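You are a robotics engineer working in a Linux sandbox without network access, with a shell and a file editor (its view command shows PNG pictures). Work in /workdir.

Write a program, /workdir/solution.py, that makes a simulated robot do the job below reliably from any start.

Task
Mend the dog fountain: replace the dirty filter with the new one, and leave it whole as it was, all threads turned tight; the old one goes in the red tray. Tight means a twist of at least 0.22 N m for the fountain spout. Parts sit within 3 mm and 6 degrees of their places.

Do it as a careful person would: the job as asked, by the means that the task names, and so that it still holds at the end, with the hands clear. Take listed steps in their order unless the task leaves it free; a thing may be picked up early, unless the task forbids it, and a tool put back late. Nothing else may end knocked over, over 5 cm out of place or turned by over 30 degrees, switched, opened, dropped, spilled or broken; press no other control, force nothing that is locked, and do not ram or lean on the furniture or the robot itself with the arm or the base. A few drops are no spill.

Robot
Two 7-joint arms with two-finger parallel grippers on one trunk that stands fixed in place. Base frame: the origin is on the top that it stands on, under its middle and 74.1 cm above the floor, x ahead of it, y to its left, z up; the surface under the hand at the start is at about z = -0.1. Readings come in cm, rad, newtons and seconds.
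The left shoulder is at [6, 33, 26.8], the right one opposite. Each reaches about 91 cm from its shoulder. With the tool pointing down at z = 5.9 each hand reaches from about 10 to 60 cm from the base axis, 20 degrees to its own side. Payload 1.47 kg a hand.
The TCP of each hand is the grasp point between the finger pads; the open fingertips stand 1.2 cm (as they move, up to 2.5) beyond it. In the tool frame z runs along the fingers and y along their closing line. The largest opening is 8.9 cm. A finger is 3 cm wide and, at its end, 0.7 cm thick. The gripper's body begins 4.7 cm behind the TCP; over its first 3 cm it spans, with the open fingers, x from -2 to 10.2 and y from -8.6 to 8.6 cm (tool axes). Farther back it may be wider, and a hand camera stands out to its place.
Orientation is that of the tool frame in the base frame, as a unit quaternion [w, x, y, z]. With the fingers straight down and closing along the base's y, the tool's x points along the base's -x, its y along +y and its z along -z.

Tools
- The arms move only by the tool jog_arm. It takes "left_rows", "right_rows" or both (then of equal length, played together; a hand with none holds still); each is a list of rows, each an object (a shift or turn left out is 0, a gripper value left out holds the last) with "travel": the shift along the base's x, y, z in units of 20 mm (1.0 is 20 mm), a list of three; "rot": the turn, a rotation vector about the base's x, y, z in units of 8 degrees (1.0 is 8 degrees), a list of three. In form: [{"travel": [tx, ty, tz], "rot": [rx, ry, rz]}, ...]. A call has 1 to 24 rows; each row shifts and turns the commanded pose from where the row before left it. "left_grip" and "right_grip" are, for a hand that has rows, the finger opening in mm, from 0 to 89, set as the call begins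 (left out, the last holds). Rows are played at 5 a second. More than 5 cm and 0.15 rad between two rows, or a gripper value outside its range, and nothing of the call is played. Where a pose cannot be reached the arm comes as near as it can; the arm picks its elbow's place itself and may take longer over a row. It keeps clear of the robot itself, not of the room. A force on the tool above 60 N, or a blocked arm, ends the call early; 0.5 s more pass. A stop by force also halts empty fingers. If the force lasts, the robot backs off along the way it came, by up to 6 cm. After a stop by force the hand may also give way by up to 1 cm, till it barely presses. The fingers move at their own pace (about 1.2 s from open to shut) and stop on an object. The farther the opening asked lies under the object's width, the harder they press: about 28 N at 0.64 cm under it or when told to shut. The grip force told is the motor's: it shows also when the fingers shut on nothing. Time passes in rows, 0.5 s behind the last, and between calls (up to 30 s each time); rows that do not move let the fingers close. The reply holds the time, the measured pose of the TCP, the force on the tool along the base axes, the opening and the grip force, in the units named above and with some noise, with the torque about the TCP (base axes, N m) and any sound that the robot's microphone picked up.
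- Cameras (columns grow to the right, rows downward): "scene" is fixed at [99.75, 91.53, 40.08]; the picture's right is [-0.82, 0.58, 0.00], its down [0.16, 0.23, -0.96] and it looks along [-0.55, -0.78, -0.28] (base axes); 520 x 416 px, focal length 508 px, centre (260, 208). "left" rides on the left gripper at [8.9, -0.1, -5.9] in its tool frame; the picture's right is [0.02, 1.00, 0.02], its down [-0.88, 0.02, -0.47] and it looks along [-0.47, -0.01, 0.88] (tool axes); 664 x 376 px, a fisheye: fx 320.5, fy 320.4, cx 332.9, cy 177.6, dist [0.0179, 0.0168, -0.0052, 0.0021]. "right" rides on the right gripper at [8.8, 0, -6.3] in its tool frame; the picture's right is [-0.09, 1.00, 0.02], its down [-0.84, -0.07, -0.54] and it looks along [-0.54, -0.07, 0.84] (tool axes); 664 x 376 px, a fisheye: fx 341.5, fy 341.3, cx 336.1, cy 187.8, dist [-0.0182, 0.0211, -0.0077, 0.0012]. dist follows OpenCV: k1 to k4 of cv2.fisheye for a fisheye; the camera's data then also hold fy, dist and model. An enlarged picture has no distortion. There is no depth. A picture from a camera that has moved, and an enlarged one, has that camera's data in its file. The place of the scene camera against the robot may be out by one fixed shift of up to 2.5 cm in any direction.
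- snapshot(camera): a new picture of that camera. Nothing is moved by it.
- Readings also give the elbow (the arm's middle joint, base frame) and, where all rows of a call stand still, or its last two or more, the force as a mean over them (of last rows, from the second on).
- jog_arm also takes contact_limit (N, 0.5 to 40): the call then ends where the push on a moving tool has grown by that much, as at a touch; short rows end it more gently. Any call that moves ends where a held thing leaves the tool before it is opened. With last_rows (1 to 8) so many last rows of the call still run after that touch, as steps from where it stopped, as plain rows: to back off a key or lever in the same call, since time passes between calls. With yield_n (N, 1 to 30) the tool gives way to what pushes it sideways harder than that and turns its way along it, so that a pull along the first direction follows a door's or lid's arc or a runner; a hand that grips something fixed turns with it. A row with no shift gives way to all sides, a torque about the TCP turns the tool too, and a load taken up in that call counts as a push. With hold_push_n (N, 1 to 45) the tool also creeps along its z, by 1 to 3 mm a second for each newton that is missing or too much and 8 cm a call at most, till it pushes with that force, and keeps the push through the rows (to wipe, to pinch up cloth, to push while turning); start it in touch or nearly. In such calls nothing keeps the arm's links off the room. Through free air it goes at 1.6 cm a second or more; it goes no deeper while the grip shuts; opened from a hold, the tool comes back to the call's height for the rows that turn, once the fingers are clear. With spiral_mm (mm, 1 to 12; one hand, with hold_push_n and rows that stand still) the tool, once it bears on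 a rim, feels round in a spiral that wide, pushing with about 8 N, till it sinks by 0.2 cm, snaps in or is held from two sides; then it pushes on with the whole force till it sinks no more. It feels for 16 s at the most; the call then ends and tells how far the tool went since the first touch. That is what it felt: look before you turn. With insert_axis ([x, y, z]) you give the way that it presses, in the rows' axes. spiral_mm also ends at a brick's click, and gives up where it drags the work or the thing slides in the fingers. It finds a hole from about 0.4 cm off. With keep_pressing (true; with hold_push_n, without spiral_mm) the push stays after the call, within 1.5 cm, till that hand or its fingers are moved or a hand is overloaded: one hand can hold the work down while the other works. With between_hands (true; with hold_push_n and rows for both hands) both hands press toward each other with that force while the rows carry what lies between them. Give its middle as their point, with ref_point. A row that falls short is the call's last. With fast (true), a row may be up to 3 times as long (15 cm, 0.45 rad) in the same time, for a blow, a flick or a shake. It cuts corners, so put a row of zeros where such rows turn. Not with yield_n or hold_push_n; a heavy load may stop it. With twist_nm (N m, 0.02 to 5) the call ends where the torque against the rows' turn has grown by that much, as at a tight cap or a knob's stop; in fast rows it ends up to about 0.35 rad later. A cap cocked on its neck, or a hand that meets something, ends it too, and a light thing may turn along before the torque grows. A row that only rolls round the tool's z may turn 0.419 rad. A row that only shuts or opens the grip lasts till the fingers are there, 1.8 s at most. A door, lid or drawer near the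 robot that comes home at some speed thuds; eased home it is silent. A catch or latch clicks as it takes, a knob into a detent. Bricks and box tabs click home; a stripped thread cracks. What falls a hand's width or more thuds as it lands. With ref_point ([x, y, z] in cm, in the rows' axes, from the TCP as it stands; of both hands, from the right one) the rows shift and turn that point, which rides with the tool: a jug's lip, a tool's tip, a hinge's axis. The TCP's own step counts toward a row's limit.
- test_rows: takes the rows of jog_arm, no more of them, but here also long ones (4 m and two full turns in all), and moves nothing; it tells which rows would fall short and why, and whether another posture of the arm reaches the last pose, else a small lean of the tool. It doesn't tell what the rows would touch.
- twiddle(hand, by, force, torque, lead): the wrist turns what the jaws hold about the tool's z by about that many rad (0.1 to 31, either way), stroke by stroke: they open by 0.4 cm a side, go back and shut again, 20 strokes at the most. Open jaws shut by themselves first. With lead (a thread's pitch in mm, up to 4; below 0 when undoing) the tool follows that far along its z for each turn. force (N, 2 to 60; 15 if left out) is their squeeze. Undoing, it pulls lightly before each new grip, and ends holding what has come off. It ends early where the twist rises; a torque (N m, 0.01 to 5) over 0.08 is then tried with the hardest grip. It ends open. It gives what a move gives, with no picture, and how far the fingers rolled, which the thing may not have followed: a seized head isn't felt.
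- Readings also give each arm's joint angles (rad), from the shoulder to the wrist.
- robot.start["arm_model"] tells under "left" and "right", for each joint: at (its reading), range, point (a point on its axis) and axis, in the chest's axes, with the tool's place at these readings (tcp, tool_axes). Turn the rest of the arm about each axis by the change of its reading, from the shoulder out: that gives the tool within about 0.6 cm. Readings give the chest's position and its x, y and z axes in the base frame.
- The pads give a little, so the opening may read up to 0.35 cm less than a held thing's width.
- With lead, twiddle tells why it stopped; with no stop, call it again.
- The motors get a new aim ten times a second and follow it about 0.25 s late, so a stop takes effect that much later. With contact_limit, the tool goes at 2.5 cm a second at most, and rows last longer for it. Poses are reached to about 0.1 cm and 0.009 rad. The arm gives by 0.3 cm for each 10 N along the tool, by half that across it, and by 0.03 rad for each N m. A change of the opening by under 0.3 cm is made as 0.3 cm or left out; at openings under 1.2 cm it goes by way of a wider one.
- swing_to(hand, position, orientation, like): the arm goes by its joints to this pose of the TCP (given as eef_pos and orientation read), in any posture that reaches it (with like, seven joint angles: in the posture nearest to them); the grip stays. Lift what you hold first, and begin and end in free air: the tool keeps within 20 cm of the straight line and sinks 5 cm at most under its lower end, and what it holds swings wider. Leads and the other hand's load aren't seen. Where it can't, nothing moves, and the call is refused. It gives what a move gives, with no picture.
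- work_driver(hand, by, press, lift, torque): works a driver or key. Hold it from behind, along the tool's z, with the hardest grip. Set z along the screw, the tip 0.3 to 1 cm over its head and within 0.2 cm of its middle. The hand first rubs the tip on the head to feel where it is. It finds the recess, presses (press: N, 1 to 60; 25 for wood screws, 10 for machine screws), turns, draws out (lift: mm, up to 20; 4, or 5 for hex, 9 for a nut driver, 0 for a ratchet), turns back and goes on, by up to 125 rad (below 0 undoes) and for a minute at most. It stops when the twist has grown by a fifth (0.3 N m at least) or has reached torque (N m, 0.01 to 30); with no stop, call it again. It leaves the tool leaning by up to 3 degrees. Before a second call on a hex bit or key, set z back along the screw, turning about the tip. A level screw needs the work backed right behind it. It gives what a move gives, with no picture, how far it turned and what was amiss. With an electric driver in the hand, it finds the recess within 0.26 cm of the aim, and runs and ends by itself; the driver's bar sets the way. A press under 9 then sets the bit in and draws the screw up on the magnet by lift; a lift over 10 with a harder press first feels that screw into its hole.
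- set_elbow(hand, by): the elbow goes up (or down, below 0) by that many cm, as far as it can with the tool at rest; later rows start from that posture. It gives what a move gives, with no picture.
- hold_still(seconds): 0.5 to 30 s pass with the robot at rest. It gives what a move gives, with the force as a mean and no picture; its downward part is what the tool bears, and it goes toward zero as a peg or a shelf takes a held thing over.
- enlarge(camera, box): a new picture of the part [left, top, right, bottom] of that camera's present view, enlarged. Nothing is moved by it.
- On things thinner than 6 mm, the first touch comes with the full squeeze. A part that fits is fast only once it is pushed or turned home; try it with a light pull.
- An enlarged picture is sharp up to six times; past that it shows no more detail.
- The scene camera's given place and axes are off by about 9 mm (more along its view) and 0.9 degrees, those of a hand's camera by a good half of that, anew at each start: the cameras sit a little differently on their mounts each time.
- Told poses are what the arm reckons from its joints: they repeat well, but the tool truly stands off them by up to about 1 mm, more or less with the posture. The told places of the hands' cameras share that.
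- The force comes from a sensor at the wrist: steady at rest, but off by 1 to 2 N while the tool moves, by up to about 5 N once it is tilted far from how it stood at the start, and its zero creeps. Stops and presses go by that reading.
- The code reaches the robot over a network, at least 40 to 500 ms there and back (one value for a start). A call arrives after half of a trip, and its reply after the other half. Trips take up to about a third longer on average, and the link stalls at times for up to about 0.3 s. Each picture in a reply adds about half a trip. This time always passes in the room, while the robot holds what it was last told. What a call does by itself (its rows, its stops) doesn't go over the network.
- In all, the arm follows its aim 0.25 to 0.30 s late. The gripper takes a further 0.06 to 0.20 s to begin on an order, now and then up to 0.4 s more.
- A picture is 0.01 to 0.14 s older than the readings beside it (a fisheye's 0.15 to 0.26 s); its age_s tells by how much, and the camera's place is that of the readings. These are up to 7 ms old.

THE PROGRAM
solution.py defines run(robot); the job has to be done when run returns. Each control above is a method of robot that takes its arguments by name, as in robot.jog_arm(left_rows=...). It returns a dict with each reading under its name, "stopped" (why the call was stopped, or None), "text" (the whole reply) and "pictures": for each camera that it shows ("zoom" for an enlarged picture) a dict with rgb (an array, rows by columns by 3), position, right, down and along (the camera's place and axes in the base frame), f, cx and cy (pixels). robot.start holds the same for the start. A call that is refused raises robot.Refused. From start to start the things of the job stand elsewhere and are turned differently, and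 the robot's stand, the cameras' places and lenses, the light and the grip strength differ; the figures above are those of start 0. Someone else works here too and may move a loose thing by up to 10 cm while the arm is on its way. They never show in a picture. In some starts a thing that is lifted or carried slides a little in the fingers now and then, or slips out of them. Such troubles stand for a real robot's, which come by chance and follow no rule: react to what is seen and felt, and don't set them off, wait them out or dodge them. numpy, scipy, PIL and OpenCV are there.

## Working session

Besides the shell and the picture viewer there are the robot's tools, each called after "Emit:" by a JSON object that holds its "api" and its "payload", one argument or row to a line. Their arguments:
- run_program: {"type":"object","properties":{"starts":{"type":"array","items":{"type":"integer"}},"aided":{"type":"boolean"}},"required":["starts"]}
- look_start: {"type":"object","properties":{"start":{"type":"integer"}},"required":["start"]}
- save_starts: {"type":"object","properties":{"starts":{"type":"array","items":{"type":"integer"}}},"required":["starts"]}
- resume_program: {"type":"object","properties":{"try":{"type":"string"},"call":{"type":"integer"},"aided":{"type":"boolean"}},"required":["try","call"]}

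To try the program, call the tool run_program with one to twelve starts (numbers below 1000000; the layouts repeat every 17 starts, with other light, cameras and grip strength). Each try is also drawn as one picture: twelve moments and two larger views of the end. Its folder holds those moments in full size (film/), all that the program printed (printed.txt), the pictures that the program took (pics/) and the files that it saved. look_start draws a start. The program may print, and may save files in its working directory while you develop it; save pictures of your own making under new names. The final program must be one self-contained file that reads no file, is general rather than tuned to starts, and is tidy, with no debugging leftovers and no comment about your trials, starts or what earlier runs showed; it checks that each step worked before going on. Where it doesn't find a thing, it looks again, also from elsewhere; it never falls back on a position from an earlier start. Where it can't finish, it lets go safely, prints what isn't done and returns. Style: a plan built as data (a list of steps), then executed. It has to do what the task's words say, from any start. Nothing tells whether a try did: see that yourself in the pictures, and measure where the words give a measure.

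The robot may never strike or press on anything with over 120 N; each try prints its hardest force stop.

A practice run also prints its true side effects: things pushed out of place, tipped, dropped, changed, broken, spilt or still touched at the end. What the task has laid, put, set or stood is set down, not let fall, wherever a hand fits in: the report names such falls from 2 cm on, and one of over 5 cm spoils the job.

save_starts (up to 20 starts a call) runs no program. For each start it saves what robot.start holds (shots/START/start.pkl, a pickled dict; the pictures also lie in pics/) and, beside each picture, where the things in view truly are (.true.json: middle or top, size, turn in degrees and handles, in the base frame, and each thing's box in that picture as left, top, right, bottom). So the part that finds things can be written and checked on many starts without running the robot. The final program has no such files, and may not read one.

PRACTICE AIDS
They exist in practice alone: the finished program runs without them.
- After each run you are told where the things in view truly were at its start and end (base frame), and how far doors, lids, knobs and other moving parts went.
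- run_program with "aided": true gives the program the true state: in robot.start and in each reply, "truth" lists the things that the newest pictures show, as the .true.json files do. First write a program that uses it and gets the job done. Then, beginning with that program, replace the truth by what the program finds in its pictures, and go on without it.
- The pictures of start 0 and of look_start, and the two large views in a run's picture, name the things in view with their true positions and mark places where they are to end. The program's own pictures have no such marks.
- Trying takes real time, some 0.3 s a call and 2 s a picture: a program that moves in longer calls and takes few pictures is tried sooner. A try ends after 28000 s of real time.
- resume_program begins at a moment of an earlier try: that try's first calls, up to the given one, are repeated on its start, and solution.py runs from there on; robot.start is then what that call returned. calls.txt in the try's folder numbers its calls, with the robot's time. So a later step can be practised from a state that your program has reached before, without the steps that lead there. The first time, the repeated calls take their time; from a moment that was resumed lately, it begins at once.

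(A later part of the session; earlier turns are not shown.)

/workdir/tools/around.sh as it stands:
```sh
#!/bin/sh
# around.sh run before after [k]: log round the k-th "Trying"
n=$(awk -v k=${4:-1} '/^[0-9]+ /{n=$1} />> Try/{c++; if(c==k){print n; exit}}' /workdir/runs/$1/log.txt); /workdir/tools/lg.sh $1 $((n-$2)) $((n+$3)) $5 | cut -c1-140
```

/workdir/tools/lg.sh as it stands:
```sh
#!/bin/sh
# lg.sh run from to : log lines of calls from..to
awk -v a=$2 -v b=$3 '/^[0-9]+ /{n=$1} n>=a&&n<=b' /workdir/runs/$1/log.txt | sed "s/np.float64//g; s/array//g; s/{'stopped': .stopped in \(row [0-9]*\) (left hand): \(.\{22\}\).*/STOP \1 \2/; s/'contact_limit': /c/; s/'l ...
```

Emit:
{"api": "run_program", "payload": {
  "starts": [0,1,2,3,4,5,6,7,8,9,10,11],
  "aided": true
}}

```text
start 0: the program ran to its end; ended at 772 s after 364 calls; force stops 0; side effects: none; picture: runs/029_start0/film.png
truly, at the start (base frame, cm): fountain bowl middle [57.9, 28.3, 5.9], turned -166.0 degrees; new filter middle [83.3, 19.3, 2.0], turned -120.0 degrees; filter cage middle [57.9, 28.3, 5.7], turned -166.0 degrees; drinking dish middle [57.9, 28.3, 8.9], turned -166.0 degrees; fountain spout middle [57.9, 28.3, 11.7], turned -113.0 degrees; dirty filter middle [57.9, 28.3, 5.4], turned -166.0 degrees; fountain scrap top [17.2, 13.4, 0.3], turned -168.0 degrees; dog fountain leaflet middle [54.2, 1.8, 13.2], turned -171.0 degrees; red tray middle [17.2, 13.4, 1.6], turned -168.0 degrees; yellow t-shirt middle [61.4, -24.2, 3.1], its own corners (two of the hem, then the upper outer ends) [[60.5, -16.3, 0.1], [61.8, -23.5, 0.1], [51.9, -29.7, 0.0], [68.8, -18.3, 0.0]], the middle of its top edge [59.7, -32.7, 0.4], 20% lying open
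truly, at the end (base frame, cm): 
DROP ('dirty filter', 0)
Trying to put the dirty filter in the red tray: the part slipped out of the fingers
DROP ('spout', 1)
Trying to fit the spout: the part slipped out of the fingers
Done: the new filter is in, the spout is tight and the old filter is in the red tray.

start 1: the program ran to its end; ended at 450 s after 191 calls; force stops 3, the hardest at 87 N; side effects: toddler tee was pushed out of place; picture: runs/029_start1/film.png
truly, at the start (base frame, cm): fountain bowl middle [43.9, 20.5, 6.4], turned 149.0 degrees; new filter middle [72.4, -5.5, 1.9], turned 113.0 degrees; filter cage middle [43.9, 20.5, 6.1], turned 149.0 degrees; drinking dish middle [43.9, 20.5, 9.7], turned 149.0 degrees; fountain spout middle [43.9, 20.5, 12.9], turned 81.0 degrees; dirty filter middle [43.9, 20.5, 5.8], turned 149.0 degrees; fountain scrap top [9.2, 13.8, -0.1], turned -176.0 degrees; dog fountain leaflet middle [33.3, -10.0, 12.8], turned 169.0 degrees
truly, at the end (base frame, cm): fountain bowl middle [42.2, 24.4, 6.4], turned 159.0 degrees; new filter middle [72.4, -5.5, 1.9], turned 113.0 degrees; filter cage middle [42.2, 24.5, 6.1], turned 176.0 degrees; drinking dish middle [42.2, 24.5, 9.7], turned -173.0 degrees; fountain spout middle [35.0, 24.1, 1.8], turned 20.0 degrees; dirty filter middle [42.2, 24.4, 5.8], turned 159.0 degrees; fountain scrap top [9.2, 13.8, -0.1], turned -176.0 degrees; dog fountain leaflet middle [28.1, -25.9, 12.8], turned 154.0 degrees
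DROP ('spout', 0)
Trying to unscrew the spout: the part slipped out of the fingers
Trying to unscrew the spout: the left hand did not get to its place (stopped in row 14 (left hand): the force on the tool passed its limit at 82 N (the readings are from after the stop); the commanded pose is now the measured one)
Trying to unscrew the spout: the left hand did not get to its place (stopped in row 18 (left hand): the force on the tool passed its limit at 87 N (the readings are from after the stop); the commanded pose is now the measured one)
Trying to unscrew the spout: the left hand did not get to its place (stopped in row 2 (left hand): the force on the tool passed its limit at 77 N (the readings are from after the stop) (hand on the other arm); the commanded pose is now the measured one)
Trying to unscrew the spout: the left hand can't get to its place
Not done: unscrew the spout; take the dish off; take the cage off; put the dirty filter in the red tray; fit the new filter; fit the cage; fit the dish; fit the spout; screw the spout tight; push the parts tray back if it was drawn; take the hands away

start 2: the program ran to its end; ended at 727 s after 336 calls; force stops 0; side effects: none; picture: runs/029_start2/film.png
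truly, at the start (base frame, cm): fountain bowl middle [45.6, 24.5, 5.9], turned -167.0 degrees; new filter middle [81.6, 3.1, 1.9], turned 139.0 degrees; filter cage middle [45.6, 24.5, 5.6], turned -167.0 degrees; drinking dish middle [45.6, 24.5, 8.9], turned -167.0 degrees; fountain spout middle [45.6, 24.5, 11.5], turned -167.0 degrees; dirty filter middle [45.6, 24.5, 5.3], turned -167.0 degrees; fountain scrap top [17.7, 9.3, 0.2], turned -177.0 degrees; dog fountain leaflet middle [48.5, -7.3, 13.0], turned -178.0 degrees; red tray middle [17.7, 9.3, 1.6], turned -177.0 degrees; yellow t-shirt middle [56.2, -31.4, 3.0], its own corners (two of the hem, then the upper outer ends) [[55.5, -23.5, -0.1], [56.5, -30.7, -0.1], [46.5, -36.6, -0.1], [63.7, -25.7, -0.1]], the middle of its top edge [54.2, -39.8, 0.3], 20% lying open
truly, at the end (base frame, cm): fountain bowl middle [45.4, 24.5, 5.9], turned -166.0 degrees; new filter middle [45.4, 24.5, 5.3], turned 66.0 degrees; filter cage middle [45.4, 24.5, 5.6], turned -167.0 degrees; drinking dish middle [45.5, 24.5, 8.9], turned -167.0 degrees; fountain spout middle [5.0, -12.2, 1.2], turned -31.0 degrees; dirty filter middle [17.7, 9.2, 1.9], turned 59.0 degrees; fountain scrap top [17.7, 9.3, 0.2], turned -177.0 degrees; dog fountain leaflet middle [49.2, -10.6, 13.0], turned -175.0 degrees
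Trying to fit the new filter: the left fingers stopped at 0.0 cm, not at 4.7
DROP ('spout', 1)
Trying to fit the spout: the part slipped out of the fingers
Trying to fit the spout: the left hand can't get to its place
Trying to fit the spout: the left hand can't get to its place
Trying to fit the spout: the left hand can't get to its place
Trying to fit the spout: the left hand can't get to its place
Not done: fit the spout; screw the spout tight; push the parts tray back if it was drawn; take the hands away

start 3: the program ran to its end; ended at 484 s after 197 calls; force stops 0; side effects: none; picture: runs/029_start3/film.png
truly, at the start (base frame, cm): fountain bowl middle [45.9, 24.9, 5.9], turned 132.0 degrees; new filter middle [78.1, -2.7, 1.8], turned -19.0 degrees; filter cage middle [45.9, 24.9, 5.6], turned 132.0 degrees; drinking dish middle [45.9, 24.9, 8.9], turned 132.0 degrees; fountain spout middle [45.9, 24.9, 11.7], turned 6.0 degrees; dirty filter middle [45.9, 24.9, 5.3], turned 132.0 degrees; fountain scrap top [10.3, 13.0, 0.0], turned 167.0 degrees; dog fountain leaflet middle [43.6, -15.2, 12.9], turned 169.0 degrees
truly, at the end (base frame, cm): fountain bowl middle [45.5, 25.0, 5.9], turned 135.0 degrees; new filter middle [78.1, -2.7, 1.8], turned -19.0 degrees; filter cage middle [45.5, 25.1, 5.6], turned 135.0 degrees; drinking dish middle [45.5, 25.1, 8.9], turned 135.0 degrees; fountain spout middle [34.7, 26.9, 1.0], turned -140.0 degrees; dirty filter middle [45.5, 25.0, 5.3], turned 135.0 degrees; fountain scrap top [10.3, 13.0, 0.0], turned 167.0 degrees; dog fountain leaflet middle [43.3, -17.9, 12.9], turned 165.0 degrees
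DROP ('spout', 0)
Trying to unscrew the spout: the part slipped out of the fingers
Trying to unscrew the spout: the left hand did not get to its place (stopped in row 6 (left hand): the force on the tool changed by as much as was asked; the commanded pose now lies on the row's line, as far along as the tool got)
Trying to unscrew the spout: the left hand did not get to its place (stopped in row 6 (left hand): the force on the tool changed by as much as was asked; the commanded pose now lies on the row's line, as far along as the tool got)
Trying to unscrew the spout: the left hand did not get to its place (stopped in row 6 (left hand): the force on the tool changed by as much as was asked; the commanded pose now lies on the row's line, as far along as the tool got)
Trying to unscrew the spout: the left hand did not get to its place (stopped in row 5 (left hand): the force on the tool changed by as much as was asked; the commanded pose now lies on the row's line, as far along as the tool got)
Not done: unscrew the spout; take the dish off; take the cage off; put the dirty filter in the red tray; fit the new filter; fit the cage; fit the dish; fit the spout; screw the spout tight; push the parts tray back if it was drawn; take the hands away

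start 4: the program ran to its end; ended at 877 s after 450 calls; force stops 0; side effects: none; picture: runs/029_start4/film.png
truly, at the start (base frame, cm): fountain bowl middle [49.5, 21.1, 5.8], turned 172.0 degrees; new filter middle [83.9, 10.2, 1.3], turned 125.0 degrees; filter cage middle [49.5, 21.1, 5.5], turned 172.0 degrees; drinking dish middle [49.5, 21.1, 9.1], turned 172.0 degrees; fountain spout middle [49.5, 21.1, 12.1], turned 43.0 degrees; dirty filter middle [49.5, 21.1, 5.2], turned 172.0 degrees; fountain scrap top [27.9, 15.0, -0.5], turned -151.0 degrees; dog fountain leaflet middle [49.1, -9.4, 12.3], turned 173.0 degrees; red tray middle [27.9, 15.0, 0.9], turned -151.0 degrees; yellow t-shirt middle [53.2, -32.0, 2.2], its own corners (two of the hem, then the upper outer ends) [[53.9, -24.1, -0.8], [53.7, -31.4, -0.8], [42.7, -35.4, -0.8], [61.6, -27.7, -0.8]], the middle of its top edge [49.7, -39.9, -0.4], 20% lying open
truly, at the end (base frame, cm): fountain bowl middle [48.9, 20.9, 5.8], turned 175.0 degrees; new filter middle [48.9, 20.9, 5.2], turned 82.0 degrees; filter cage middle [48.9, 20.8, 5.5], turned 173.0 degrees; drinking dish middle [48.9, 20.9, 9.1], turned 174.0 degrees; fountain spout middle [48.9, 20.9, 12.0], turned 90.0 degrees; dirty filter middle [28.0, 15.3, 1.4], turned 107.0 degrees; fountain scrap top [27.9, 15.0, -0.5], turned -151.0 degrees; dog fountain leaflet middle [49.1, -9.4, 12.3], turned 173.0 degrees; red tray middle [27.9, 15.0, 0.9], turned -151.0 degrees
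DROP ('dirty filter', 0)
Trying to put the dirty filter in the red tray: the part slipped out of the fingers
DROP ('spout', 1)
Trying to fit the spout: the part slipped out of the fingers
Done: the new filter is in, the spout is tight and the old filter is in the red tray.

start 5: the program ran to its end; ended at 301 s after 150 calls; force stops 0; side effects: fountain spout is still touched; picture: runs/029_start5/film.png
truly, at the start (base frame, cm): fountain bowl middle [53.7, 23.5, 6.6], turned 160.0 degrees; new filter middle [81.8, 10.1, 2.2], turned 150.0 degrees; filter cage middle [53.7, 23.5, 6.3], turned 160.0 degrees; drinking dish middle [53.7, 23.5, 9.8], turned 160.0 degrees; fountain spout middle [53.7, 23.5, 12.7], turned 160.0 degrees; dirty filter middle [53.7, 23.5, 6.0], turned 160.0 degrees; fountain scrap top [17.9, 14.0, 0.4], turned 161.0 degrees; dog fountain leaflet middle [46.1, -8.2, 13.2], turned 175.0 degrees; red tray middle [17.9, 14.0, 1.6], turned 161.0 degrees; yellow t-shirt middle [55.6, -30.4, 3.2], its own corners (two of the hem, then the upper outer ends) [[55.9, -22.5, 0.1], [56.1, -29.7, 0.1], [45.4, -34.4, 0.1], [63.8, -25.6, 0.1]], the middle of its top edge [52.7, -38.5, 0.5], 20% lying open
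truly, at the end (base frame, cm): fountain bowl middle [54.0, 23.5, 6.6], turned 159.0 degrees; new filter middle [81.8, 10.1, 2.2], turned 150.0 degrees; filter cage middle [53.9, 23.5, 6.3], turned 160.0 degrees; drinking dish middle [53.9, 23.5, 9.8], turned 160.0 degrees; fountain spout middle [40.1, 6.2, 22.1], turned -70.0 degrees; dirty filter middle [54.0, 23.5, 6.0], turned 159.0 degrees; fountain scrap top [17.9, 14.0, 0.4], turned 161.0 degrees; dog fountain leaflet middle [42.9, -19.2, 13.2], turned 174.0 degrees; red tray middle [17.9, 14.0, 1.6], turned 161.0 degrees
DROP ('spout', 0)
Trying to unscrew the spout: the part slipped out of the fingers
Trying to unscrew the spout: it found no way there; nothing moved
Trying to unscrew the spout: the left hand can't get to its place
Trying to unscrew the spout: the left hand can't get to its place
Trying to unscrew the spout: the left hand can't get to its place
While letting go: the left hand can't get to its place
While letting go: the left hand can't get to its place
Not done: unscrew the spout; take the dish off; take the cage off; put the dirty filter in the red tray; fit the new filter; fit the cage; fit the dish; fit the spout; screw the spout tight; push the parts tray back if it was drawn; take the hands away

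start 6: the program ran to its end; ended at 938 s after 417 calls; force stops 1, the hardest at 63 N; side effects: fountain spout on the floor; picture: runs/029_start6/film.png
truly, at the start (base frame, cm): fountain bowl middle [49.9, 18.2, 6.8], turned 130.0 degrees; new filter middle [86.8, 1.9, 2.2], turned 102.0 degrees; filter cage middle [49.9, 18.2, 6.4], turned 130.0 degrees; drinking dish middle [49.9, 18.2, 10.1], turned 130.0 degrees; fountain spout middle [49.9, 18.2, 13.0], turned 130.0 degrees; dirty filter middle [49.9, 18.2, 6.1], turned 130.0 degrees; fountain scrap top [14.1, 11.0, 0.4], turned 172.0 degrees; dog fountain leaflet middle [52.0, -12.7, 13.2], turned 177.0 degrees
truly, at the end (base frame, cm): fountain bowl middle [50.6, 17.9, 6.8], turned 128.0 degrees; new filter middle [50.7, 17.9, 6.1], turned 23.0 degrees; filter cage middle [50.7, 17.9, 6.4], turned 127.0 degrees; drinking dish middle [50.6, 17.8, 10.1], turned 171.0 degrees; dirty filter middle [14.2, 10.9, 2.3], turned -23.0 degrees; fountain scrap top [14.1, 11.0, 0.4], turned 172.0 degrees; dog fountain leaflet middle [52.3, -15.2, 13.2], turned 175.0 degrees; red tray middle [14.1, 11.0, 1.8], turned 172.0 degrees
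DROP ('dish', 0)
Trying to take the dish off: the part slipped out of the fingers
DROP ('spout', 1)
Trying to fit the spout: the part slipped out of the fingers
Trying to fit the spout: the left hand did not get to its place (stopped in row 3 (left hand): the held thing left the tool; the commanded pose is now the measured one)
Trying to fit the spout: the left hand did not get to its place (stopped in row 3 (left hand): the arm was blocked; the commanded pose is now the measured one)
Trying to fit the spout: the spout is no longer where it was
Trying to fit the spout: the left hand did not get to its place (stopped in row 13 (right hand): the force on the tool passed its limit at 63 N (the readings are from after the stop) (hand on the other arm); the commanded pose is now the measured one)
While letting go: the left hand did not get to its place (stopped in row 3 (left hand): the arm was blocked (hand on the other arm); the commanded pose is now the measured one)
Not done: fit the spout; screw the spout tight; push the parts tray back if it was drawn; take the hands away

start 7: the program ran to its end; ended at 438 s after 189 calls; force stops 0; side effects: fountain dirty was dropped, not set down; picture: runs/029_start7/film.png
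truly, at the start (base frame, cm): fountain bowl middle [51.1, 14.8, 5.6], turned 137.0 degrees; new filter middle [78.1, 2.8, 1.7], turned -60.0 degrees; filter cage middle [51.1, 14.8, 5.3], turned 137.0 degrees; drinking dish middle [51.1, 14.8, 8.5], turned 137.0 degrees; fountain spout middle [51.1, 14.8, 11.2], turned 64.0 degrees; dirty filter middle [51.1, 14.8, 5.0], turned 137.0 degrees; fountain scrap top [16.8, 18.2, 0.0], turned -174.0 degrees; dog fountain leaflet middle [32.9, -13.8, 12.9], turned 168.0 degrees; red tray middle [16.8, 18.2, 1.3], turned -174.0 degrees
truly, at the end (base frame, cm): fountain bowl middle [51.0, 14.9, 5.6], turned 139.0 degrees; new filter middle [78.1, 2.8, 1.7], turned -60.0 degrees; filter cage middle [33.1, 23.6, 1.6], turned 97.0 degrees; drinking dish middle [33.1, 23.6, 4.8], turned 97.0 degrees; fountain spout middle [68.8, 21.1, 1.0], turned -173.0 degrees; dirty filter middle [45.3, 15.6, 2.0], turned 138.0 degrees; fountain scrap top [16.8, 18.2, 0.0], turned -174.0 degrees; dog fountain leaflet middle [32.9, -13.8, 12.9], turned 168.0 degrees
DROP ('dirty filter', 0)
Trying to put the dirty filter in the red tray: the part slipped out of the fingers
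Trying to put the dirty filter in the red tray: the left hand did not get to its place (stopped in row 10 (left hand): the force on the tool changed by as much as was asked; the commanded pose now lies on the row's line, as far along as the tool got)
Trying to put the dirty filter in the red tray: the left hand did not get to its place (stopped in row 9 (left hand): the force on the tool changed by as much as was asked; the commanded pose now lies on the row's line, as far along as the tool got)
Trying to put the dirty filter in the red tray: the left hand did not get to its place (stopped in row 9 (left hand): the force on the tool changed by as much as was asked; the commanded pose now lies on the row's line, as far along as the tool got)
Trying to put the dirty filter in the red tray: the left hand did not get to its place (stopped in row 9 (left hand): the force on the tool changed by as much as was asked; the commanded pose now lies on the row's line, as far along as the tool got)
Not done: put the dirty filter in the red tray; fit the new filter; fit the cage; fit the dish; fit the spout; screw the spout tight; push the parts tray back if it was drawn; take the hands away

start 8: the program ran to its end; ended at 519 s after 285 calls; force stops 0; side effects: none; picture: runs/029_start8/film.png
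truly, at the start (base frame, cm): fountain bowl middle [47.4, 16.2, 5.4], turned -163.0 degrees; new filter middle [89.8, 10.8, 1.5], turned -14.0 degrees; filter cage middle [47.4, 16.2, 5.1], turned -163.0 degrees; drinking dish middle [47.4, 16.2, 8.3], turned -163.0 degrees; fountain spout middle [47.4, 16.2, 10.8], turned -163.0 degrees; dirty filter middle [47.4, 16.2, 4.8], turned -163.0 degrees; fountain scrap top [21.4, 5.8, -0.2], turned 154.0 degrees; dog fountain leaflet middle [55.6, -10.4, 12.7], turned -179.0 degrees; red tray middle [21.4, 5.8, 1.2], turned 154.0 degrees
truly, at the end (base frame, cm): fountain bowl middle [47.4, 16.4, 5.4], turned -163.0 degrees; new filter middle [47.4, 16.5, 4.8], turned -102.0 degrees; filter cage middle [47.4, 16.5, 5.1], turned -162.0 degrees; drinking dish middle [47.4, 16.5, 8.3], turned -162.0 degrees; fountain spout middle [6.8, -15.4, 0.9], turned -67.0 degrees; dirty filter middle [21.3, 5.7, 1.5], turned 116.0 degrees; fountain scrap top [21.4, 5.8, -0.2], turned 154.0 degrees; red tray middle [21.4, 5.8, 1.2], turned 154.0 degrees; dog fountain leaflet middle [54.4, -14.3, 12.7], turned 180.0 degrees
DROP ('spout', 1)
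Trying to fit the spout: the part slipped out of the fingers
Trying to fit the spout: the left hand can't get to its place
Trying to fit the spout: the left hand can't get to its place
Trying to fit the spout: the left hand can't get to its place
Trying to fit the spout: the left hand can't get to its place
While letting go: the left hand can't get to its place
Not done: fit the spout; screw the spout tight; push the parts tray back if it was drawn; take the hands away

start 9: the program ran to its end; ended at 1134 s after 513 calls; force stops 0; side effects: none; picture: runs/029_start9/film.png
truly, at the start (base frame, cm): fountain bowl middle [49.3, 14.8, 6.9], turned 146.0 degrees; new filter middle [85.0, -1.6, 2.3], turned 176.0 degrees; filter cage middle [49.3, 14.8, 6.6], turned 146.0 degrees; drinking dish middle [49.3, 14.8, 10.2], turned 146.0 degrees; fountain spout middle [49.3, 14.8, 13.3], turned -113.0 degrees; dirty filter middle [49.3, 14.8, 6.2], turned 146.0 degrees; fountain scrap top [17.0, 7.6, 0.3], turned 170.0 degrees; dog fountain leaflet middle [49.0, -18.9, 13.2], turned 166.0 degrees; red tray middle [17.0, 7.6, 1.7], turned 170.0 degrees
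truly, at the end (base frame, cm): fountain bowl middle [49.0, 14.6, 6.9], turned 149.0 degrees; new filter middle [49.0, 14.6, 6.2], turned 92.0 degrees; filter cage middle [49.1, 14.6, 6.5], turned 147.0 degrees; drinking dish middle [49.1, 14.6, 10.2], turned 142.0 degrees; fountain spout middle [49.0, 14.6, 13.2], turned -60.0 degrees; dirty filter middle [17.0, 7.6, 2.3], turned 3.0 degrees; fountain scrap top [17.0, 7.6, 0.3], turned 170.0 degrees; dog fountain leaflet middle [49.0, -18.9, 13.2], turned 166.0 degrees
DROP ('spout', 0)
Trying to unscrew the spout: the part slipped out of the fingers
Trying to unscrew the spout: the part slipped out of the fingers
DROP ('dish', 0)
Trying to take the dish off: the part slipped out of the fingers
Trying to take the dish off: the part slipped out of the fingers
Trying to take the dish off: the part slipped out of the fingers
Trying to take the dish off: the part slipped out of the fingers
Done: the new filter is in, the spout is tight and the old filter is in the red tray.

start 10: the program ran to its end; ended at 886 s after 429 calls; force stops 0; side effects: fountain spout was dropped, not set down; picture: runs/029_start10/film.png
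truly, at the start (base frame, cm): fountain bowl middle [50.3, 13.3, 5.7], turned -164.0 degrees; new filter middle [80.5, -1.1, 1.8], turned 138.0 degrees; drinking dish middle [50.3, 13.3, 8.7], turned -164.0 degrees; fountain spout middle [50.3, 13.3, 11.4], turned 85.0 degrees; fountain scrap top [17.5, 13.0, 0.1], turned 172.0 degrees; dog fountain leaflet middle [44.4, -12.3, 13.0], turned 168.0 degrees; red tray middle [17.5, 13.0, 1.4], turned 172.0 degrees; yellow t-shirt middle [46.5, -37.1, 2.9], its own corners (two of the hem, then the upper outer ends) [[47.6, -29.3, -0.1], [47.0, -36.5, -0.1], [35.9, -40.0, -0.2], [55.1, -33.3, -0.2]], the middle of its top edge [42.6, -44.9, 0.2], 20% lying open
truly, at the end (base frame, cm): fountain bowl middle [50.8, 12.8, 5.7], turned -166.0 degrees; drinking dish middle [50.9, 12.8, 8.7], turned -165.0 degrees; fountain spout middle [45.1, 16.2, 1.8], turned 122.0 degrees; dirty filter middle [17.8, 12.8, 1.8], turned -80.0 degrees; fountain scrap top [17.5, 13.0, 0.1], turned 172.0 degrees; dog fountain leaflet middle [41.3, -25.3, 13.0], turned 163.0 degrees
DROP ('dirty filter', 0)
Trying to put the dirty filter in the red tray: the part slipped out of the fingers
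Trying to put the dirty filter in the red tray: the dirty filter is no longer where it was
Trying to put the dirty filter in the red tray: the left hand did not get to its place (stopped in row 13 (left hand): the force on the tool changed by as much as was asked; the commanded pose now lies on the row's line, as far along as the tool got)
DROP ('spout', 1)
Trying to fit the spout: the part slipped out of the fingers
Trying to fit the spout: the left hand can't get to its place
Trying to fit the spout: the spout is no longer where it was
Trying to fit the spout: the left hand can't get to its place
Trying to fit the spout: the left hand can't get to its place
Not done: fit the spout; screw the spout tight; push the parts tray back if it was drawn; take the hands away

start 11: the program ran to its end; ended at 660 s after 338 calls; force stops 0; side effects: none; picture: runs/029_start11/film.png
truly, at the start (base frame, cm): fountain bowl middle [48.8, 27.8, 6.0], turned -173.0 degrees; new filter middle [77.4, 28.4, 1.9], turned 72.0 degrees; filter cage middle [48.8, 27.8, 5.7], turned -173.0 degrees; drinking dish middle [48.8, 27.8, 8.9], turned -173.0 degrees; fountain spout middle [48.8, 27.8, 11.6], turned -81.0 degrees; dirty filter middle [48.8, 27.8, 5.4], turned -173.0 degrees; fountain scrap top [17.5, 12.4, 0.3], turned -164.0 degrees; dog fountain leaflet middle [52.4, -0.7, 13.1], turned -167.0 degrees; red tray middle [17.5, 12.4, 1.7], turned -164.0 degrees
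truly, at the end (base frame, cm): fountain bowl middle [48.9, 27.8, 6.0], turned -176.0 degrees; new filter middle [49.0, 27.8, 5.4], turned 65.0 degrees; filter cage middle [49.0, 27.9, 5.7], turned -177.0 degrees; drinking dish middle [49.0, 27.9, 8.9], turned -177.0 degrees; fountain spout middle [48.9, 27.8, 11.6], turned -131.0 degrees; dirty filter middle [17.5, 12.6, 2.0], turned 57.0 degrees; fountain scrap top [17.5, 12.4, 0.3], turned -164.0 degrees; dog fountain leaflet middle [52.4, -0.7, 13.1], turned -167.0 degrees
DROP ('spout', 0)
Trying to unscrew the spout: the part slipped out of the fingers
Done: the new filter is in, the spout is tight and the old filter is in the red tray.
```

```bash
cd /workdir && cat > tools/ev.sh <<'E'
#!/bin/sh
# ev.sh run [lines] [k]: events from the k-th DROP on
awk -v k=${3:-1} '/^[0-9]+ /{n=$1} /DROP/{c++} c>=k&&(/>> /||/ T /||/stopped/){print n, $0}' /workdir/runs/$1/log.txt | grep -v "scrap\|T red\|>> grip" | sed "s/np.float64//g; s/{'stopped': .stopped in \(row [0-9]*\) (left hand): \(.\{22\}\).*/STOP/; s/'contact_limit': /c/; s/'left_grip': /g/; s/ Mz [-0-9.]*//; s/, / /g; s/  */ /g; s/ q \[[^]]*\]//" | cut -c1-125 | head -${2:-30}
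E
chmod +x tools/ev.sh; for s in 3 5; do echo "--- $s"; tools/ev.sh 029_start$s 26; done
```

```text
--- 3
91 >> DROP ('spout' 0) [34.73 24.5 21.13]
92 T fountain spout [34.7 26.9 1.0] 0 -140.0 [-0.4 2.4]
93 >> Trying to unscrew the spout: the part slipped out of the fingers
98 >> fit spout 95 guess [7.82 4.35 1.11] sup 0.58 [ 9.16 5.36 -0.47] [-0.22 -0.85 0.48]
102 >> fit spout 1 guess [ 9.16 5.36 -0.47] sup 0.16 NONE
103 >> fit spout 95 guess [30.12 -9.95 1.11] sup 0.50 NONE
104 >> fit spout 95 guess [44.92 39.35 1.11] sup 0.00 NONE
105 >> fit spout 95 guess [55.32 34.65 1.11] sup 0.00 NONE
110 >> fit spout 95 guess [34.61 26.78 1.11] sup 0.85 [34.7 26.78 1.29] [-0.01 -0. 1. ]
113 >> fit spout 1 guess [34.7 26.78 1.29] sup 0.70 [34.76 26.78 1.17] [ 0. -0. 1.]
116 >> fit spout 1 guess [34.76 26.78 1.17] sup 0.96 [34.73 26.89 1.06] [0. 0. 1.]
117 117 242.0 jog l {c5} [34.75 26.83 8.04] F [-1.2 -0.3 1.8] w 5.29 STOP
117 >> Trying to unscrew the spout: the left hand did not get to its place (stopped in row 6 (left hand): the force on the to
124 >> fit spout 95 guess [ 29.4 -10.89 1.17] sup 0.53 NONE
125 >> fit spout 95 guess [ 45.6 -12.69 1.17] sup 0.61 [ 43.89 -21.6 -4.92] [ 0.01 0.54 -0.84]
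127 T dog fountain leaflet [43.3 -17.9 12.9] 0 165.0 [-0.4 26.1]
129 >> fit spout 1 guess [ 43.89 -21.6 -4.92] sup 0.04 NONE
130 >> fit spout 95 guess [48.6 37.31 1.17] sup 0.00 NONE
131 >> fit spout 95 guess [49.7 13.51 1.17] sup 0.00 NONE
135 >> fit spout 95 guess [34.67 26.84 1.17] sup 0.74 [34.71 26.79 1.05] [ 0.01 -0. 1. ]
138 >> fit spout 1 guess [34.71 26.79 1.05] sup 0.96 [34.73 26.89 1.05] [0. 0. 1.]
139 139 306.5 jog l {c5} [34.71 26.81 8.0] F [-1.0 -0.4 2.1] w 5.29 STOP
139 >> Trying to unscrew the spout: the left hand did not get to its place (stopped in row 6 (left hand): the force on the to
146 >> fit spout 95 guess [ 29.61 -13.09 1.05] sup 0.52 NONE
147 >> fit spout 95 guess [49.41 13.31 1.05] sup 0.54 NONE
148 >> fit spout 95 guess [48.61 37.41 1.05] sup 0.56 [46.34 42.42 -4.01] [-0.15 -0.88 -0.45]
--- 5
92 >> DROP ('spout' 0) [58.41 25.99 22.78]
93 T fountain spout [56.8 24.5 10.4] 90 -53.0 [8.5 12.4]
94 >> Trying to unscrew the spout: the part slipped out of the fingers
99 >> fit spout 95 guess [58.56 -9.2 1.54] sup 0.93 [ 56.36 -12.43 -1.35] [ 0.17 -0.05 0.98]
104 >> fit spout 1 guess [ 56.36 -12.43 -1.35] sup 0.13 NONE
105 >> fit spout 95 guess [47.66 24.2 1.54] sup 0.00 NONE
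106 >> fit spout 95 guess [53.26 20.5 1.54] sup 0.00 NONE
110 >> fit spout 95 guess [ 43.92 -12.79 1.54] sup 0.68 [ 39.93 -18.53 -4.76] [ 0.86 -0.5 -0.12]
112 T dog fountain leaflet [42.4 -17.6 13.2] 0 173.0 [0.0 26.5]
114 >> fit spout 1 guess [ 39.93 -18.53 -4.76] sup 0.00 NONE
115 >> fit spout 95 guess [51.52 24.61 1.54] sup 0.00 NONE
116 >> fit spout 95 guess [30.32 -3.39 1.54] sup 0.50 NONE
117 >> fit spout 95 guess [26.92 14.01 1.54] sup 0.52 NONE
121 >> fit spout 95 guess [ 43.4 -22.61 1.54] sup 0.74 [ 41.88 -28.26 -4.16] [-0.99 0.12 0.07]
123 T dog fountain leaflet [41.8 -23.0 15.8] 21 173.0 [0.0 31.6]
123 >> Trying to unscrew the spout: it found no way there; nothing moved
126 T dog fountain leaflet [42.9 -19.2 13.2] 0 174.0 [0.0 26.5]
129 >> fit spout 95 guess [46.04 23.64 1.54] sup 0.98 [56.76 24.62 10.36] [-0.8 -0.6 0.01]
132 >> fit spout 1 guess [56.76 24.62 10.36] sup 0.89 [56.84 24.54 10.89] [-0.8 -0.6 0. ]
134 >> fit spout 1 guess [56.84 24.54 10.89] sup 0.97 [56.84 24.7 10.66] [-0.8 -0.6 0.01]
138 T fountain spout [56.8 24.5 14.5] 90 -54.0 [12.5 16.4]
138 >> choose_lane [11.75 -5.63 0.04]
139 T fountain spout [56.8 24.6 21.2] 90 -54.0 [19.3 23.2]
140 T fountain spout [39.2 4.2 22.1] 152 27.0 [19.6 24.5]
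140 >> Trying to unscrew the spout: the left hand can't get to its place
141 >> choose_lane [11.75 -5.63 0.04]
```

View /workdir/runs/029_start5/film.png

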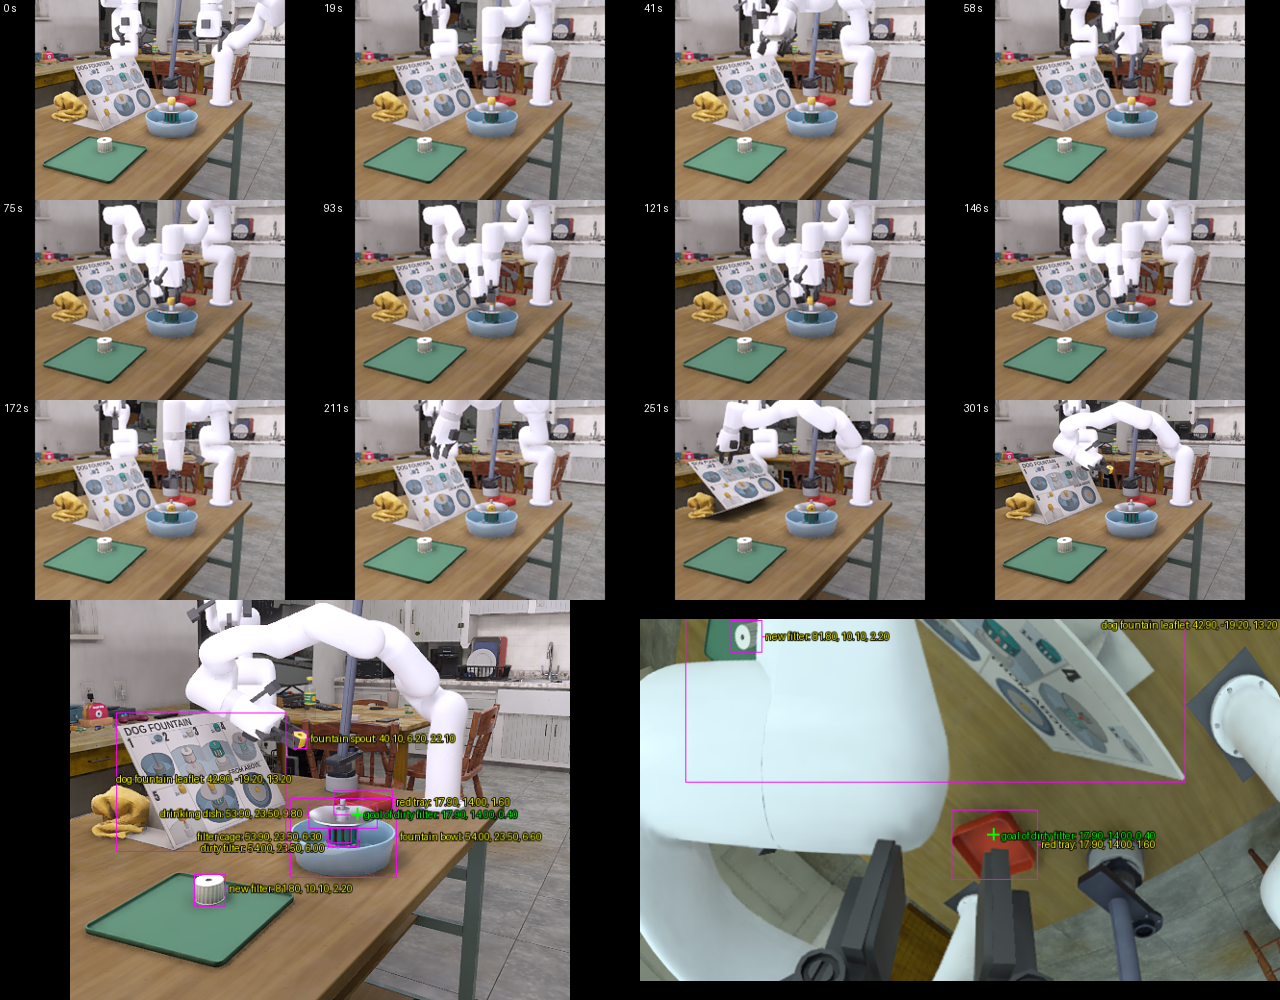

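```bash
cd /workdir && for a in "7 9" "9 48" "11 22" "6 26 2"; do set -- $a; echo "--- $1"; tools/ev.sh 029_start$1 200 $3 | grep -v NONE | cut -c1-105 | head -$2; done
```

```text
--- 7
138 >> DROP ('dirty filter' 0) [47.32 15.4 20.05]
139 T dirty filter [45.3 15.6 2.0] 0 138.0 [0.3 3.6]
140 >> Trying to put the dirty filter in the red tray: the part slipped out of the fingers
145 >> fit dirty filter 63 guess [44.71 15.92 1.36] sup 0.93 [45.23 15.68 1.97] [ 0.04 -0.02 1. ]
148 >> fit dirty filter 1 guess [45.23 15.68 1.97] sup 1.00 [45.24 15.61 2.29] [ 0.04 -0.02 1. ]
151 >> fit dirty filter 1 guess [45.24 15.61 2.29] sup 0.92 [45.25 15.64 2.05] [ 0. -0.01 1. ]
152 152 329.0 jog l {c5} [45.22 15.57 7.44] F [-0.4 0.7 0.2] w 6.8 STOP
152 >> Trying to put the dirty filter in the red tray: the left hand did not get to its place (stopped in
158 >> fit dirty filter 63 guess [45.11 15.67 2.29] sup 0.85 [45.34 15.68 2.09] [ 0. -0.03 1. ]
--- 9
94 >> DROP ('spout' 0) [55.76 15.87 23.73]
95 T fountain spout [63.4 26.7 1.5] 180 -113.0 [-0.1 3.1]
96 >> Trying to unscrew the spout: the part slipped out of the fingers
101 >> fit spout 95 guess [63.26 26.7 1.59] sup 1.00 [63.4 26.66 1.31] [ 0.02 -0.02 -1. ]
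105 >> fit spout 1 guess [63.4 26.66 1.31] sup 1.00 [63.47 26.61 0.86] [ 0.01 -0.02 -1. ]
107 >> fit spout 1 guess [63.47 26.61 0.86] sup 0.99 [63.39 26.66 1.42] [ 0.03 -0.01 -1. ]
111 T fountain spout [63.5 26.6 5.5] 180 -113.0 [4.0 7.1]
111 >> choose_lane [ 10.48 -12.01 0.03]
112 T fountain spout [63.5 26.6 22.2] 180 -113.0 [20.6 23.8]
113 T fountain spout [41.2 -3.4 23.2] 112 116.0 [20.9 25.5]
114 T fountain spout [10.6 -11.8 23.2] 112 116.0 [20.8 25.5]
115 T fountain spout [10.6 -11.8 11.4] 112 116.0 [9.1 13.8]
116 T fountain spout [10.6 -11.8 7.0] 112 116.0 [4.7 9.4]
117 117 245.7 jog l {c3} [11.89 -11.18 5.98] F [-0.5 -0.4 -1.0] w 0.04 STOP
117 T fountain spout [10.3 -12.0 1.6] 171 138.0 [-0.2 3.5]
117 >> Trying to unscrew the spout: the part slipped out of the fingers
118 T fountain spout [10.5 -12.2 1.5] 180 138.0 [0.0 3.1]
124 >> fit spout 95 guess [ 10.54 -11.98 1.59] sup 1.00 [ 10.48 -12.22 1.32] [ 0. -0.03 -1. ]
127 >> fit spout 1 guess [ 10.48 -12.22 1.32] sup 1.00 [ 10.47 -12.22 1.43] [ 0. -0.03 -1. ]
131 T fountain spout [10.5 -12.2 5.4] 180 139.0 [3.9 7.0]
131 >> choose_lane [ 10.48 -12.01 0.03]
132 T fountain spout [10.7 -12.0 23.2] 113 95.0 [20.3 26.1]
133 T fountain spout [10.7 -12.0 11.4] 113 95.0 [8.6 14.3]
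134 T fountain spout [10.6 -12.0 7.0] 113 95.0 [4.1 9.9]
135 T fountain spout [10.6 -11.9 3.4] 113 95.0 [0.6 6.3]
136 136 307.0 jog l {c3} [12.01 -11.3 2.46] F [-0.3 -0.4 -0.1] w 3.37 STOP
136 T fountain spout [10.7 -12.0 1.8] 113 95.0 [-1.0 4.7]
138 T fountain spout [11.8 -11.7 1.7] 90 119.0 [-0.7 4.1]
143 >> fit spout 95 guess [ 12.13 -11.49 1.76] sup 0.88 [ 11.77 -11.91 1.82] [-0.87 -0.49 0. ]
146 >> fit spout 1 guess [ 11.77 -11.91 1.82] sup 0.96 [ 11.76 -11.77 1.68] [-0.88 -0.48 0. ]
150 T fountain spout [11.8 -11.7 5.6] 90 119.0 [3.2 8.0]
150 >> choose_lane [ 10.48 -12.01 0.03]
151 T fountain spout [10.5 -11.9 23.2] 22 149.0 [20.8 25.6]
152 T fountain spout [10.5 -11.9 11.5] 22 149.0 [9.1 13.8]
153 T fountain spout [10.4 -11.9 7.1] 22 149.0 [4.7 9.4]
154 T fountain spout [10.4 -11.9 3.5] 22 149.0 [1.1 5.8]
155 155 363.1 jog l {c3} [11.48 -11.43 2.64] F [-0.8 -0.8 -0.5] w 3.44 STOP
155 T fountain spout [10.4 -11.9 2.1] 22 149.0 [-0.3 4.4]
157 T fountain spout [11.7 -11.2 1.5] 0 148.0 [0.0 3.1]
163 >> fit spout 95 guess [ 11.83 -11.58 2.12] sup 0.99 [ 11.64 -11.33 1.58] [ 0. -0.01 1. ]
166 >> fit spout 1 guess [ 11.64 -11.33 1.58] sup 0.99 [ 11.64 -11.24 1.56] [-0. -0. 1.]
170 T fountain spout [11.6 -11.3 5.5] 0 148.0 [4.0 7.1]
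171 T fountain spout [11.7 -11.3 21.9] 0 148.0 [20.3 23.5]
172 T fountain spout [22.6 -5.4 21.9] 0 -165.0 [20.3 23.5]
173 T fountain spout [30.9 2.8 21.9] 0 -164.0 [20.3 23.5]
174 T fountain spout [30.9 2.8 7.6] 0 -165.0 [6.0 9.2]
175 >> fit spout 1 guess [30.91 2.75 7.64] sup 0.93 [30.84 2.73 7.62] [-0.01 0. 1. ]
176 T fountain spout [30.8 2.8 2.1] 0 -165.0 [0.5 3.7]
--- 11
92 >> DROP ('spout' 0) [54.78 33.64 21.08]
93 T fountain spout [61.8 41.3 1.2] 0 146.0 [-0.2 2.6]
94 >> Trying to unscrew the spout: the part slipped out of the fingers
99 >> fit spout 95 guess [61.71 41.46 1.22] sup 1.00 [61.79 41.45 1.27] [ 0.01 -0. 1. ]
102 >> fit spout 1 guess [61.79 41.45 1.27] sup 1.00 [61.91 41.45 1.32] [ 0. -0.01 1. ]
104 >> fit spout 1 guess [61.91 41.45 1.32] sup 1.00 [61.88 41.34 1.35] [ 0. -0. 1.]
108 T fountain spout [61.8 41.3 5.2] 0 146.0 [3.8 6.6]
109 T fountain spout [61.8 41.3 19.3] 0 146.0 [17.9 20.7]
110 T fountain spout [64.4 19.9 19.3] 0 -160.0 [17.9 20.7]
111 T fountain spout [64.4 19.9 7.0] 0 -160.0 [5.6 8.4]
112 >> fit spout 1 guess [64.41 19.94 7.2 ] sup 0.91 [64.38 19.97 7.24] [-0. 0. 1.]
113 T fountain spout [64.4 19.9 1.6] 0 -160.0 [0.2 3.0]
113 T grey parts tray [64.2 12.8 -39.1] 0 -169.0 [-39.7 -38.5]
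114 114 218.7 jog l {c3} [64.46 19.9 3.04] F [-0.4 0.2 1.1] w 3.07 STOP
114 T fountain spout [64.4 19.9 1.2] 0 -160.0 [-0.2 2.6]
126 T filter cage [48.9 27.8 15.1] 0 -174.0 [13.1 17.1]
126 T drinking dish [48.9 27.8 18.4] 0 -174.0 [17.1 19.6]
127 T filter cage [48.9 27.8 19.5] 0 -174.0 [17.5 21.6]
127 T drinking dish [48.9 27.8 22.8] 0 -174.0 [21.5 24.1]
128 T filter cage [28.5 31.1 19.5] 1 143.0 [17.4 21.5]
128 T drinking dish [28.5 31.1 22.7] 1 143.0 [21.4 24.1]
129 T filter cage [28.3 31.2 7.9] 0 143.0 [5.9 9.9]
--- 6
319 >> DROP ('spout' 1) [63.79 22.22 23.4 ]
320 T fountain spout [112.1 47.1 -72.0] 135 108.0 [-74.6 -69.5]
321 T fountain spout [130.0 65.6 -72.4] 90 -120.0 [-74.4 -70.3]
321 >> Trying to fit the spout: the part slipped out of the fingers
322 T fountain spout [132.3 69.6 -72.4] 90 -120.0 [-74.3 -70.4]
326 >> fit spout 95 guess [ 66.28 -11.34 1.53] sup 0.85 [ 65.19 -13.93 -2.47] [ 0.03 -0.35 0.94]
333 >> fit spout 95 guess [ 51.68 -11.94 1.53] sup 0.63 [51.82 -8.96 -2.46] [0.02 0.99 0.16]
340 >> fit spout 95 guess [16.5 11.04 1.53] sup 0.72 [11.25 12.12 -3.45] [-0.03 -1. 0.01]
348 >> fit spout 95 guess [ 55.04 -16.52 1.53] sup 0.76 [ 55.42 -22.99 -6.18] [ 1. -0.05 0.02]
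350 T dog fountain leaflet [51.8 -16.0 15.1] 14 177.0 [-0.1 30.2]
351 351 742.6 jog l [55.38 -21.88 23.92] F [-1.0 0.6 2.6] w 4.0 STOP
351 T dog fountain leaflet [51.7 -18.8 16.0] 24 177.0 [-0.1 32.0]
351 >> Trying to fit the spout: the left hand did not get to its place (stopped in row 3 (left hand): the
352 T dog fountain leaflet [51.7 -19.1 16.0] 25 177.0 [-0.1 32.1]
353 T dog fountain leaflet [51.7 -18.7 15.9] 24 177.0 [-0.1 32.0]
354 T dog fountain leaflet [52.1 -12.8 13.2] 0 177.0 [-0.1 26.5]
357 >> fit spout 95 guess [ 66.41 -11.4 1.53] sup 0.84 [ 65.35 -13.93 -2.32] [ 0.03 -0.36 0.93]
363 >> fit spout 95 guess [ 48.31 -16.9 1.53] sup 0.58 [ 51.66 -17.54 8.56] [-0.06 -1. -0.05]
371 >> fit spout 95 guess [16.52 11.07 1.53] sup 0.72 [ 7.86 9.22 -5.48] [-0.18 0.98 0.03]
379 >> fit spout 95 guess [ 55.18 -16.6 1.53] sup 0.75 [ 55.6 -23.01 -6.06] [ 1. -0.06 0.03]
381 T dog fountain leaflet [52.0 -15.8 14.9] 12 177.0 [-0.1 30.0]
382 382 830.3 jog l [55.44 -22.59 28.44] F [-0.8 -0.2 3.4] w 4.84 STOP
382 >> Trying to fit the spout: the left hand did not get to its place (stopped in row 3 (left hand): the
385 T dog fountain leaflet [52.2 -12.8 13.2] 0 177.0 [-0.1 26.5]
389 >> fit spout 95 guess [ 66.4 -11.41 1.53] sup 0.88 [ 65.41 -14.14 -2.36] [ 0.01 -0.26 0.96]
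395 >> fit spout 95 guess [54.2 -8.31 1.53] sup 0.58 [53.23 -8.37 0.96] [0.18 0.98 0.11]
```

```bash
cd /workdir && tools/ev.sh 029_start9 200 2 | grep -v NONE | cut -c1-105 | head -36; tools/around.sh 029_start2 7 0 1; echo; tools/ev.sh 029_start10 200 1 | grep -v "sup 0.[0-3].*NONE" | cut -c1-105 | head -12
```

```text
191 >> DROP ('dish' 0) [41.65 18.2 28.03]
192 T drinking dish [29.6 21.0 1.4] 0 98.0 [0.0 2.8]
193 >> Trying to take the dish off: the part slipped out of the fingers
198 >> fit dish 9 guess [29.48 21.37 1.43] sup 0.87 [29.67 20.95 1.45] [-0.01 0. 1. ]
201 >> fit dish 1 guess [29.67 20.95 1.45] sup 0.87 [29.61 20.9 1.39] [-0.03 -0.01 1. ]
203 >> fit dish 1 guess [29.61 20.9 1.39] sup 0.92 [29.57 20.95 1.43] [-0. 0.01 1. ]
207 207 471.3 jog l [29.52 20.99 7.67] F [-0.5 -0.5 -0.6] w 0.0 STOP
207 T drinking dish [29.9 20.5 1.4] 0 93.0 [0.0 2.8]
207 >> Trying to take the dish off: the part slipped out of the fingers
213 >> fit dish 9 guess [29.57 20.7 1.43] sup 0.90 [29.92 20.46 1.4 ] [-0.01 0. 1. ]
216 >> fit dish 1 guess [29.92 20.46 1.4 ] sup 0.93 [29.89 20.49 1.36] [-0. 0.01 1. ]
220 220 500.6 jog l [29.88 20.5 7.54] F [-0.8 -0.3 -0.5] w 0.0 STOP
220 T drinking dish [29.7 20.6 1.4] 0 91.0 [0.0 2.8]
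220 >> Trying to take the dish off: the part slipped out of the fingers
226 >> fit dish 9 guess [29.37 20.76 1.43] sup 0.80 [29.79 20.58 1.42] [-0.01 0. 1. ]
229 >> fit dish 1 guess [29.79 20.58 1.42] sup 0.92 [29.67 20.58 1.38] [-0. 0.01 1. ]
233 T drinking dish [29.6 20.6 5.1] 0 92.0 [3.7 6.6]
234 234 532.1 jog l [29.57 20.62 21.39] F [-0.2 -0.2 -0.7] w 0.0 STOP
234 T drinking dish [29.7 20.7 1.4] 0 92.0 [0.0 2.8]
234 >> Trying to take the dish off: the part slipped out of the fingers
239 >> fit dish 9 guess [29.36 20.87 1.43] sup 0.82 [29.71 20.63 1.39] [-0. 0. 1.]
242 >> fit dish 1 guess [29.71 20.63 1.39] sup 0.92 [29.69 20.65 1.41] [-0. 0.01 1. ]
246 T drinking dish [29.7 20.8 5.3] 0 92.0 [3.9 6.8]
247 T drinking dish [29.7 20.7 25.8] 0 92.0 [24.4 27.2]
248 T drinking dish [34.9 28.4 25.8] 1 170.0 [24.3 27.3]
249 T drinking dish [34.8 28.5 11.9] 0 170.0 [10.4 13.3]
250 >> fit dish 1 guess [34.81 28.46 11.95] sup 0.89 [34.82 28.44 11.99] [0. 0. 1.]
251 T drinking dish [34.8 28.4 6.4] 0 170.0 [5.0 7.9]
252 T drinking dish [34.8 28.4 4.2] 0 170.0 [2.8 5.7]
253 T drinking dish [34.8 28.4 1.9] 0 170.0 [0.5 3.4]
254 254 577.1 jog l {c3} [34.97 28.4 3.62] F [-0.2 0.2 -0.5] w 2.92 STOP
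254 T drinking dish [34.9 28.4 1.4] 0 170.0 [0.0 2.8]
265 T filter cage [49.1 14.7 17.0] 0 148.0 [14.8 19.3]
266 T filter cage [49.1 14.8 20.8] 0 148.0 [18.5 23.0]
267 T filter cage [66.9 7.6 20.7] 0 148.0 [18.4 23.0]
268 T filter cage [66.9 7.6 8.2] 1 148.0 [5.9 10.5]
162 snapshot {'camera': 'left'}
163 enlarge {'camera': 'left'}
>> fit new filter 63 guess [81.87  3.14  1.96] sup 1.00 [81.53  3.24  2.43] [-0.01 -0.08  1.  ]
164 347.7 jog l  [79.61 4.01 20.97] F [0.1 0.0 0.5] w 6.16 
165 349.7 jog l {g69.0} [80.79 3.53 11.29] F [0.3 0.1 0.2] w 6.83 
166 enlarge {'camera': 'left'}
>> fit new filter 1 guess [81.53  3.24  2.43] sup 1.00 [81.63  3.06  2.15] [ 0.01 -0.01  1.  ]
167 354.2 jog l {c5} [81.0 3.42 4.18] F [0.0 0.0 0.6] w 6.83 
      T new filter [90.1 4.1 1.9] 0 140.0 [0.2 3.6]
168 355.6 jog l  [80.9 3.33 3.99] F [0.3 0.2 0.2] w 6.83 
169 357.9 jog l {g0.0} [80.87 3.29 4.0] F [0.2 -0.2 0.1] w 0.0 
>> Trying to fit the new filter: the left fingers stopped at 0.0 cm not at 4.7
== recover

143 >> DROP ('dirty filter' 0) [40.71 13.82 20.1 ]
144 T fountain spout [33.3 22.1 1.1] 0 -89.0 [-0.3 2.5]
144 T dirty filter [26.8 22.4 2.0] 90 147.0 [-0.7 4.7]
145 T dirty filter [25.1 23.5 2.0] 90 147.0 [-1.2 5.3]
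145 >> Trying to put the dirty filter in the red tray: the part slipped out of the fingers
150 >> fit dirty filter 63 guess [ 8.97 42.3 1.39] sup 0.46 NONE
151 >> fit dirty filter 63 guess [11.27 40.2 1.39] sup 0.46 NONE
156 >> fit dirty filter 63 guess [78.83 28.84 1.39] sup 0.57 [88.26 34.87 -6.24] [0.17 0.83 0.53]
162 >> fit dirty filter 63 guess [48.03 25.74 1.39] sup 0.43 NONE
165 >> fit dirty filter 63 guess [ 46.35 -16.25 1.39] sup 0.64 [ 44.55 -26.31 -11.17] [-0.99 0.13 0.01]
167 T dog fountain leaflet [41.3 -25.3 13.0] 0 163.0 [-0.3 26.3]
175 >> fit dirty filter 63 guess [ 55.43 -28.42 1.39] sup 0.49 NONE
```

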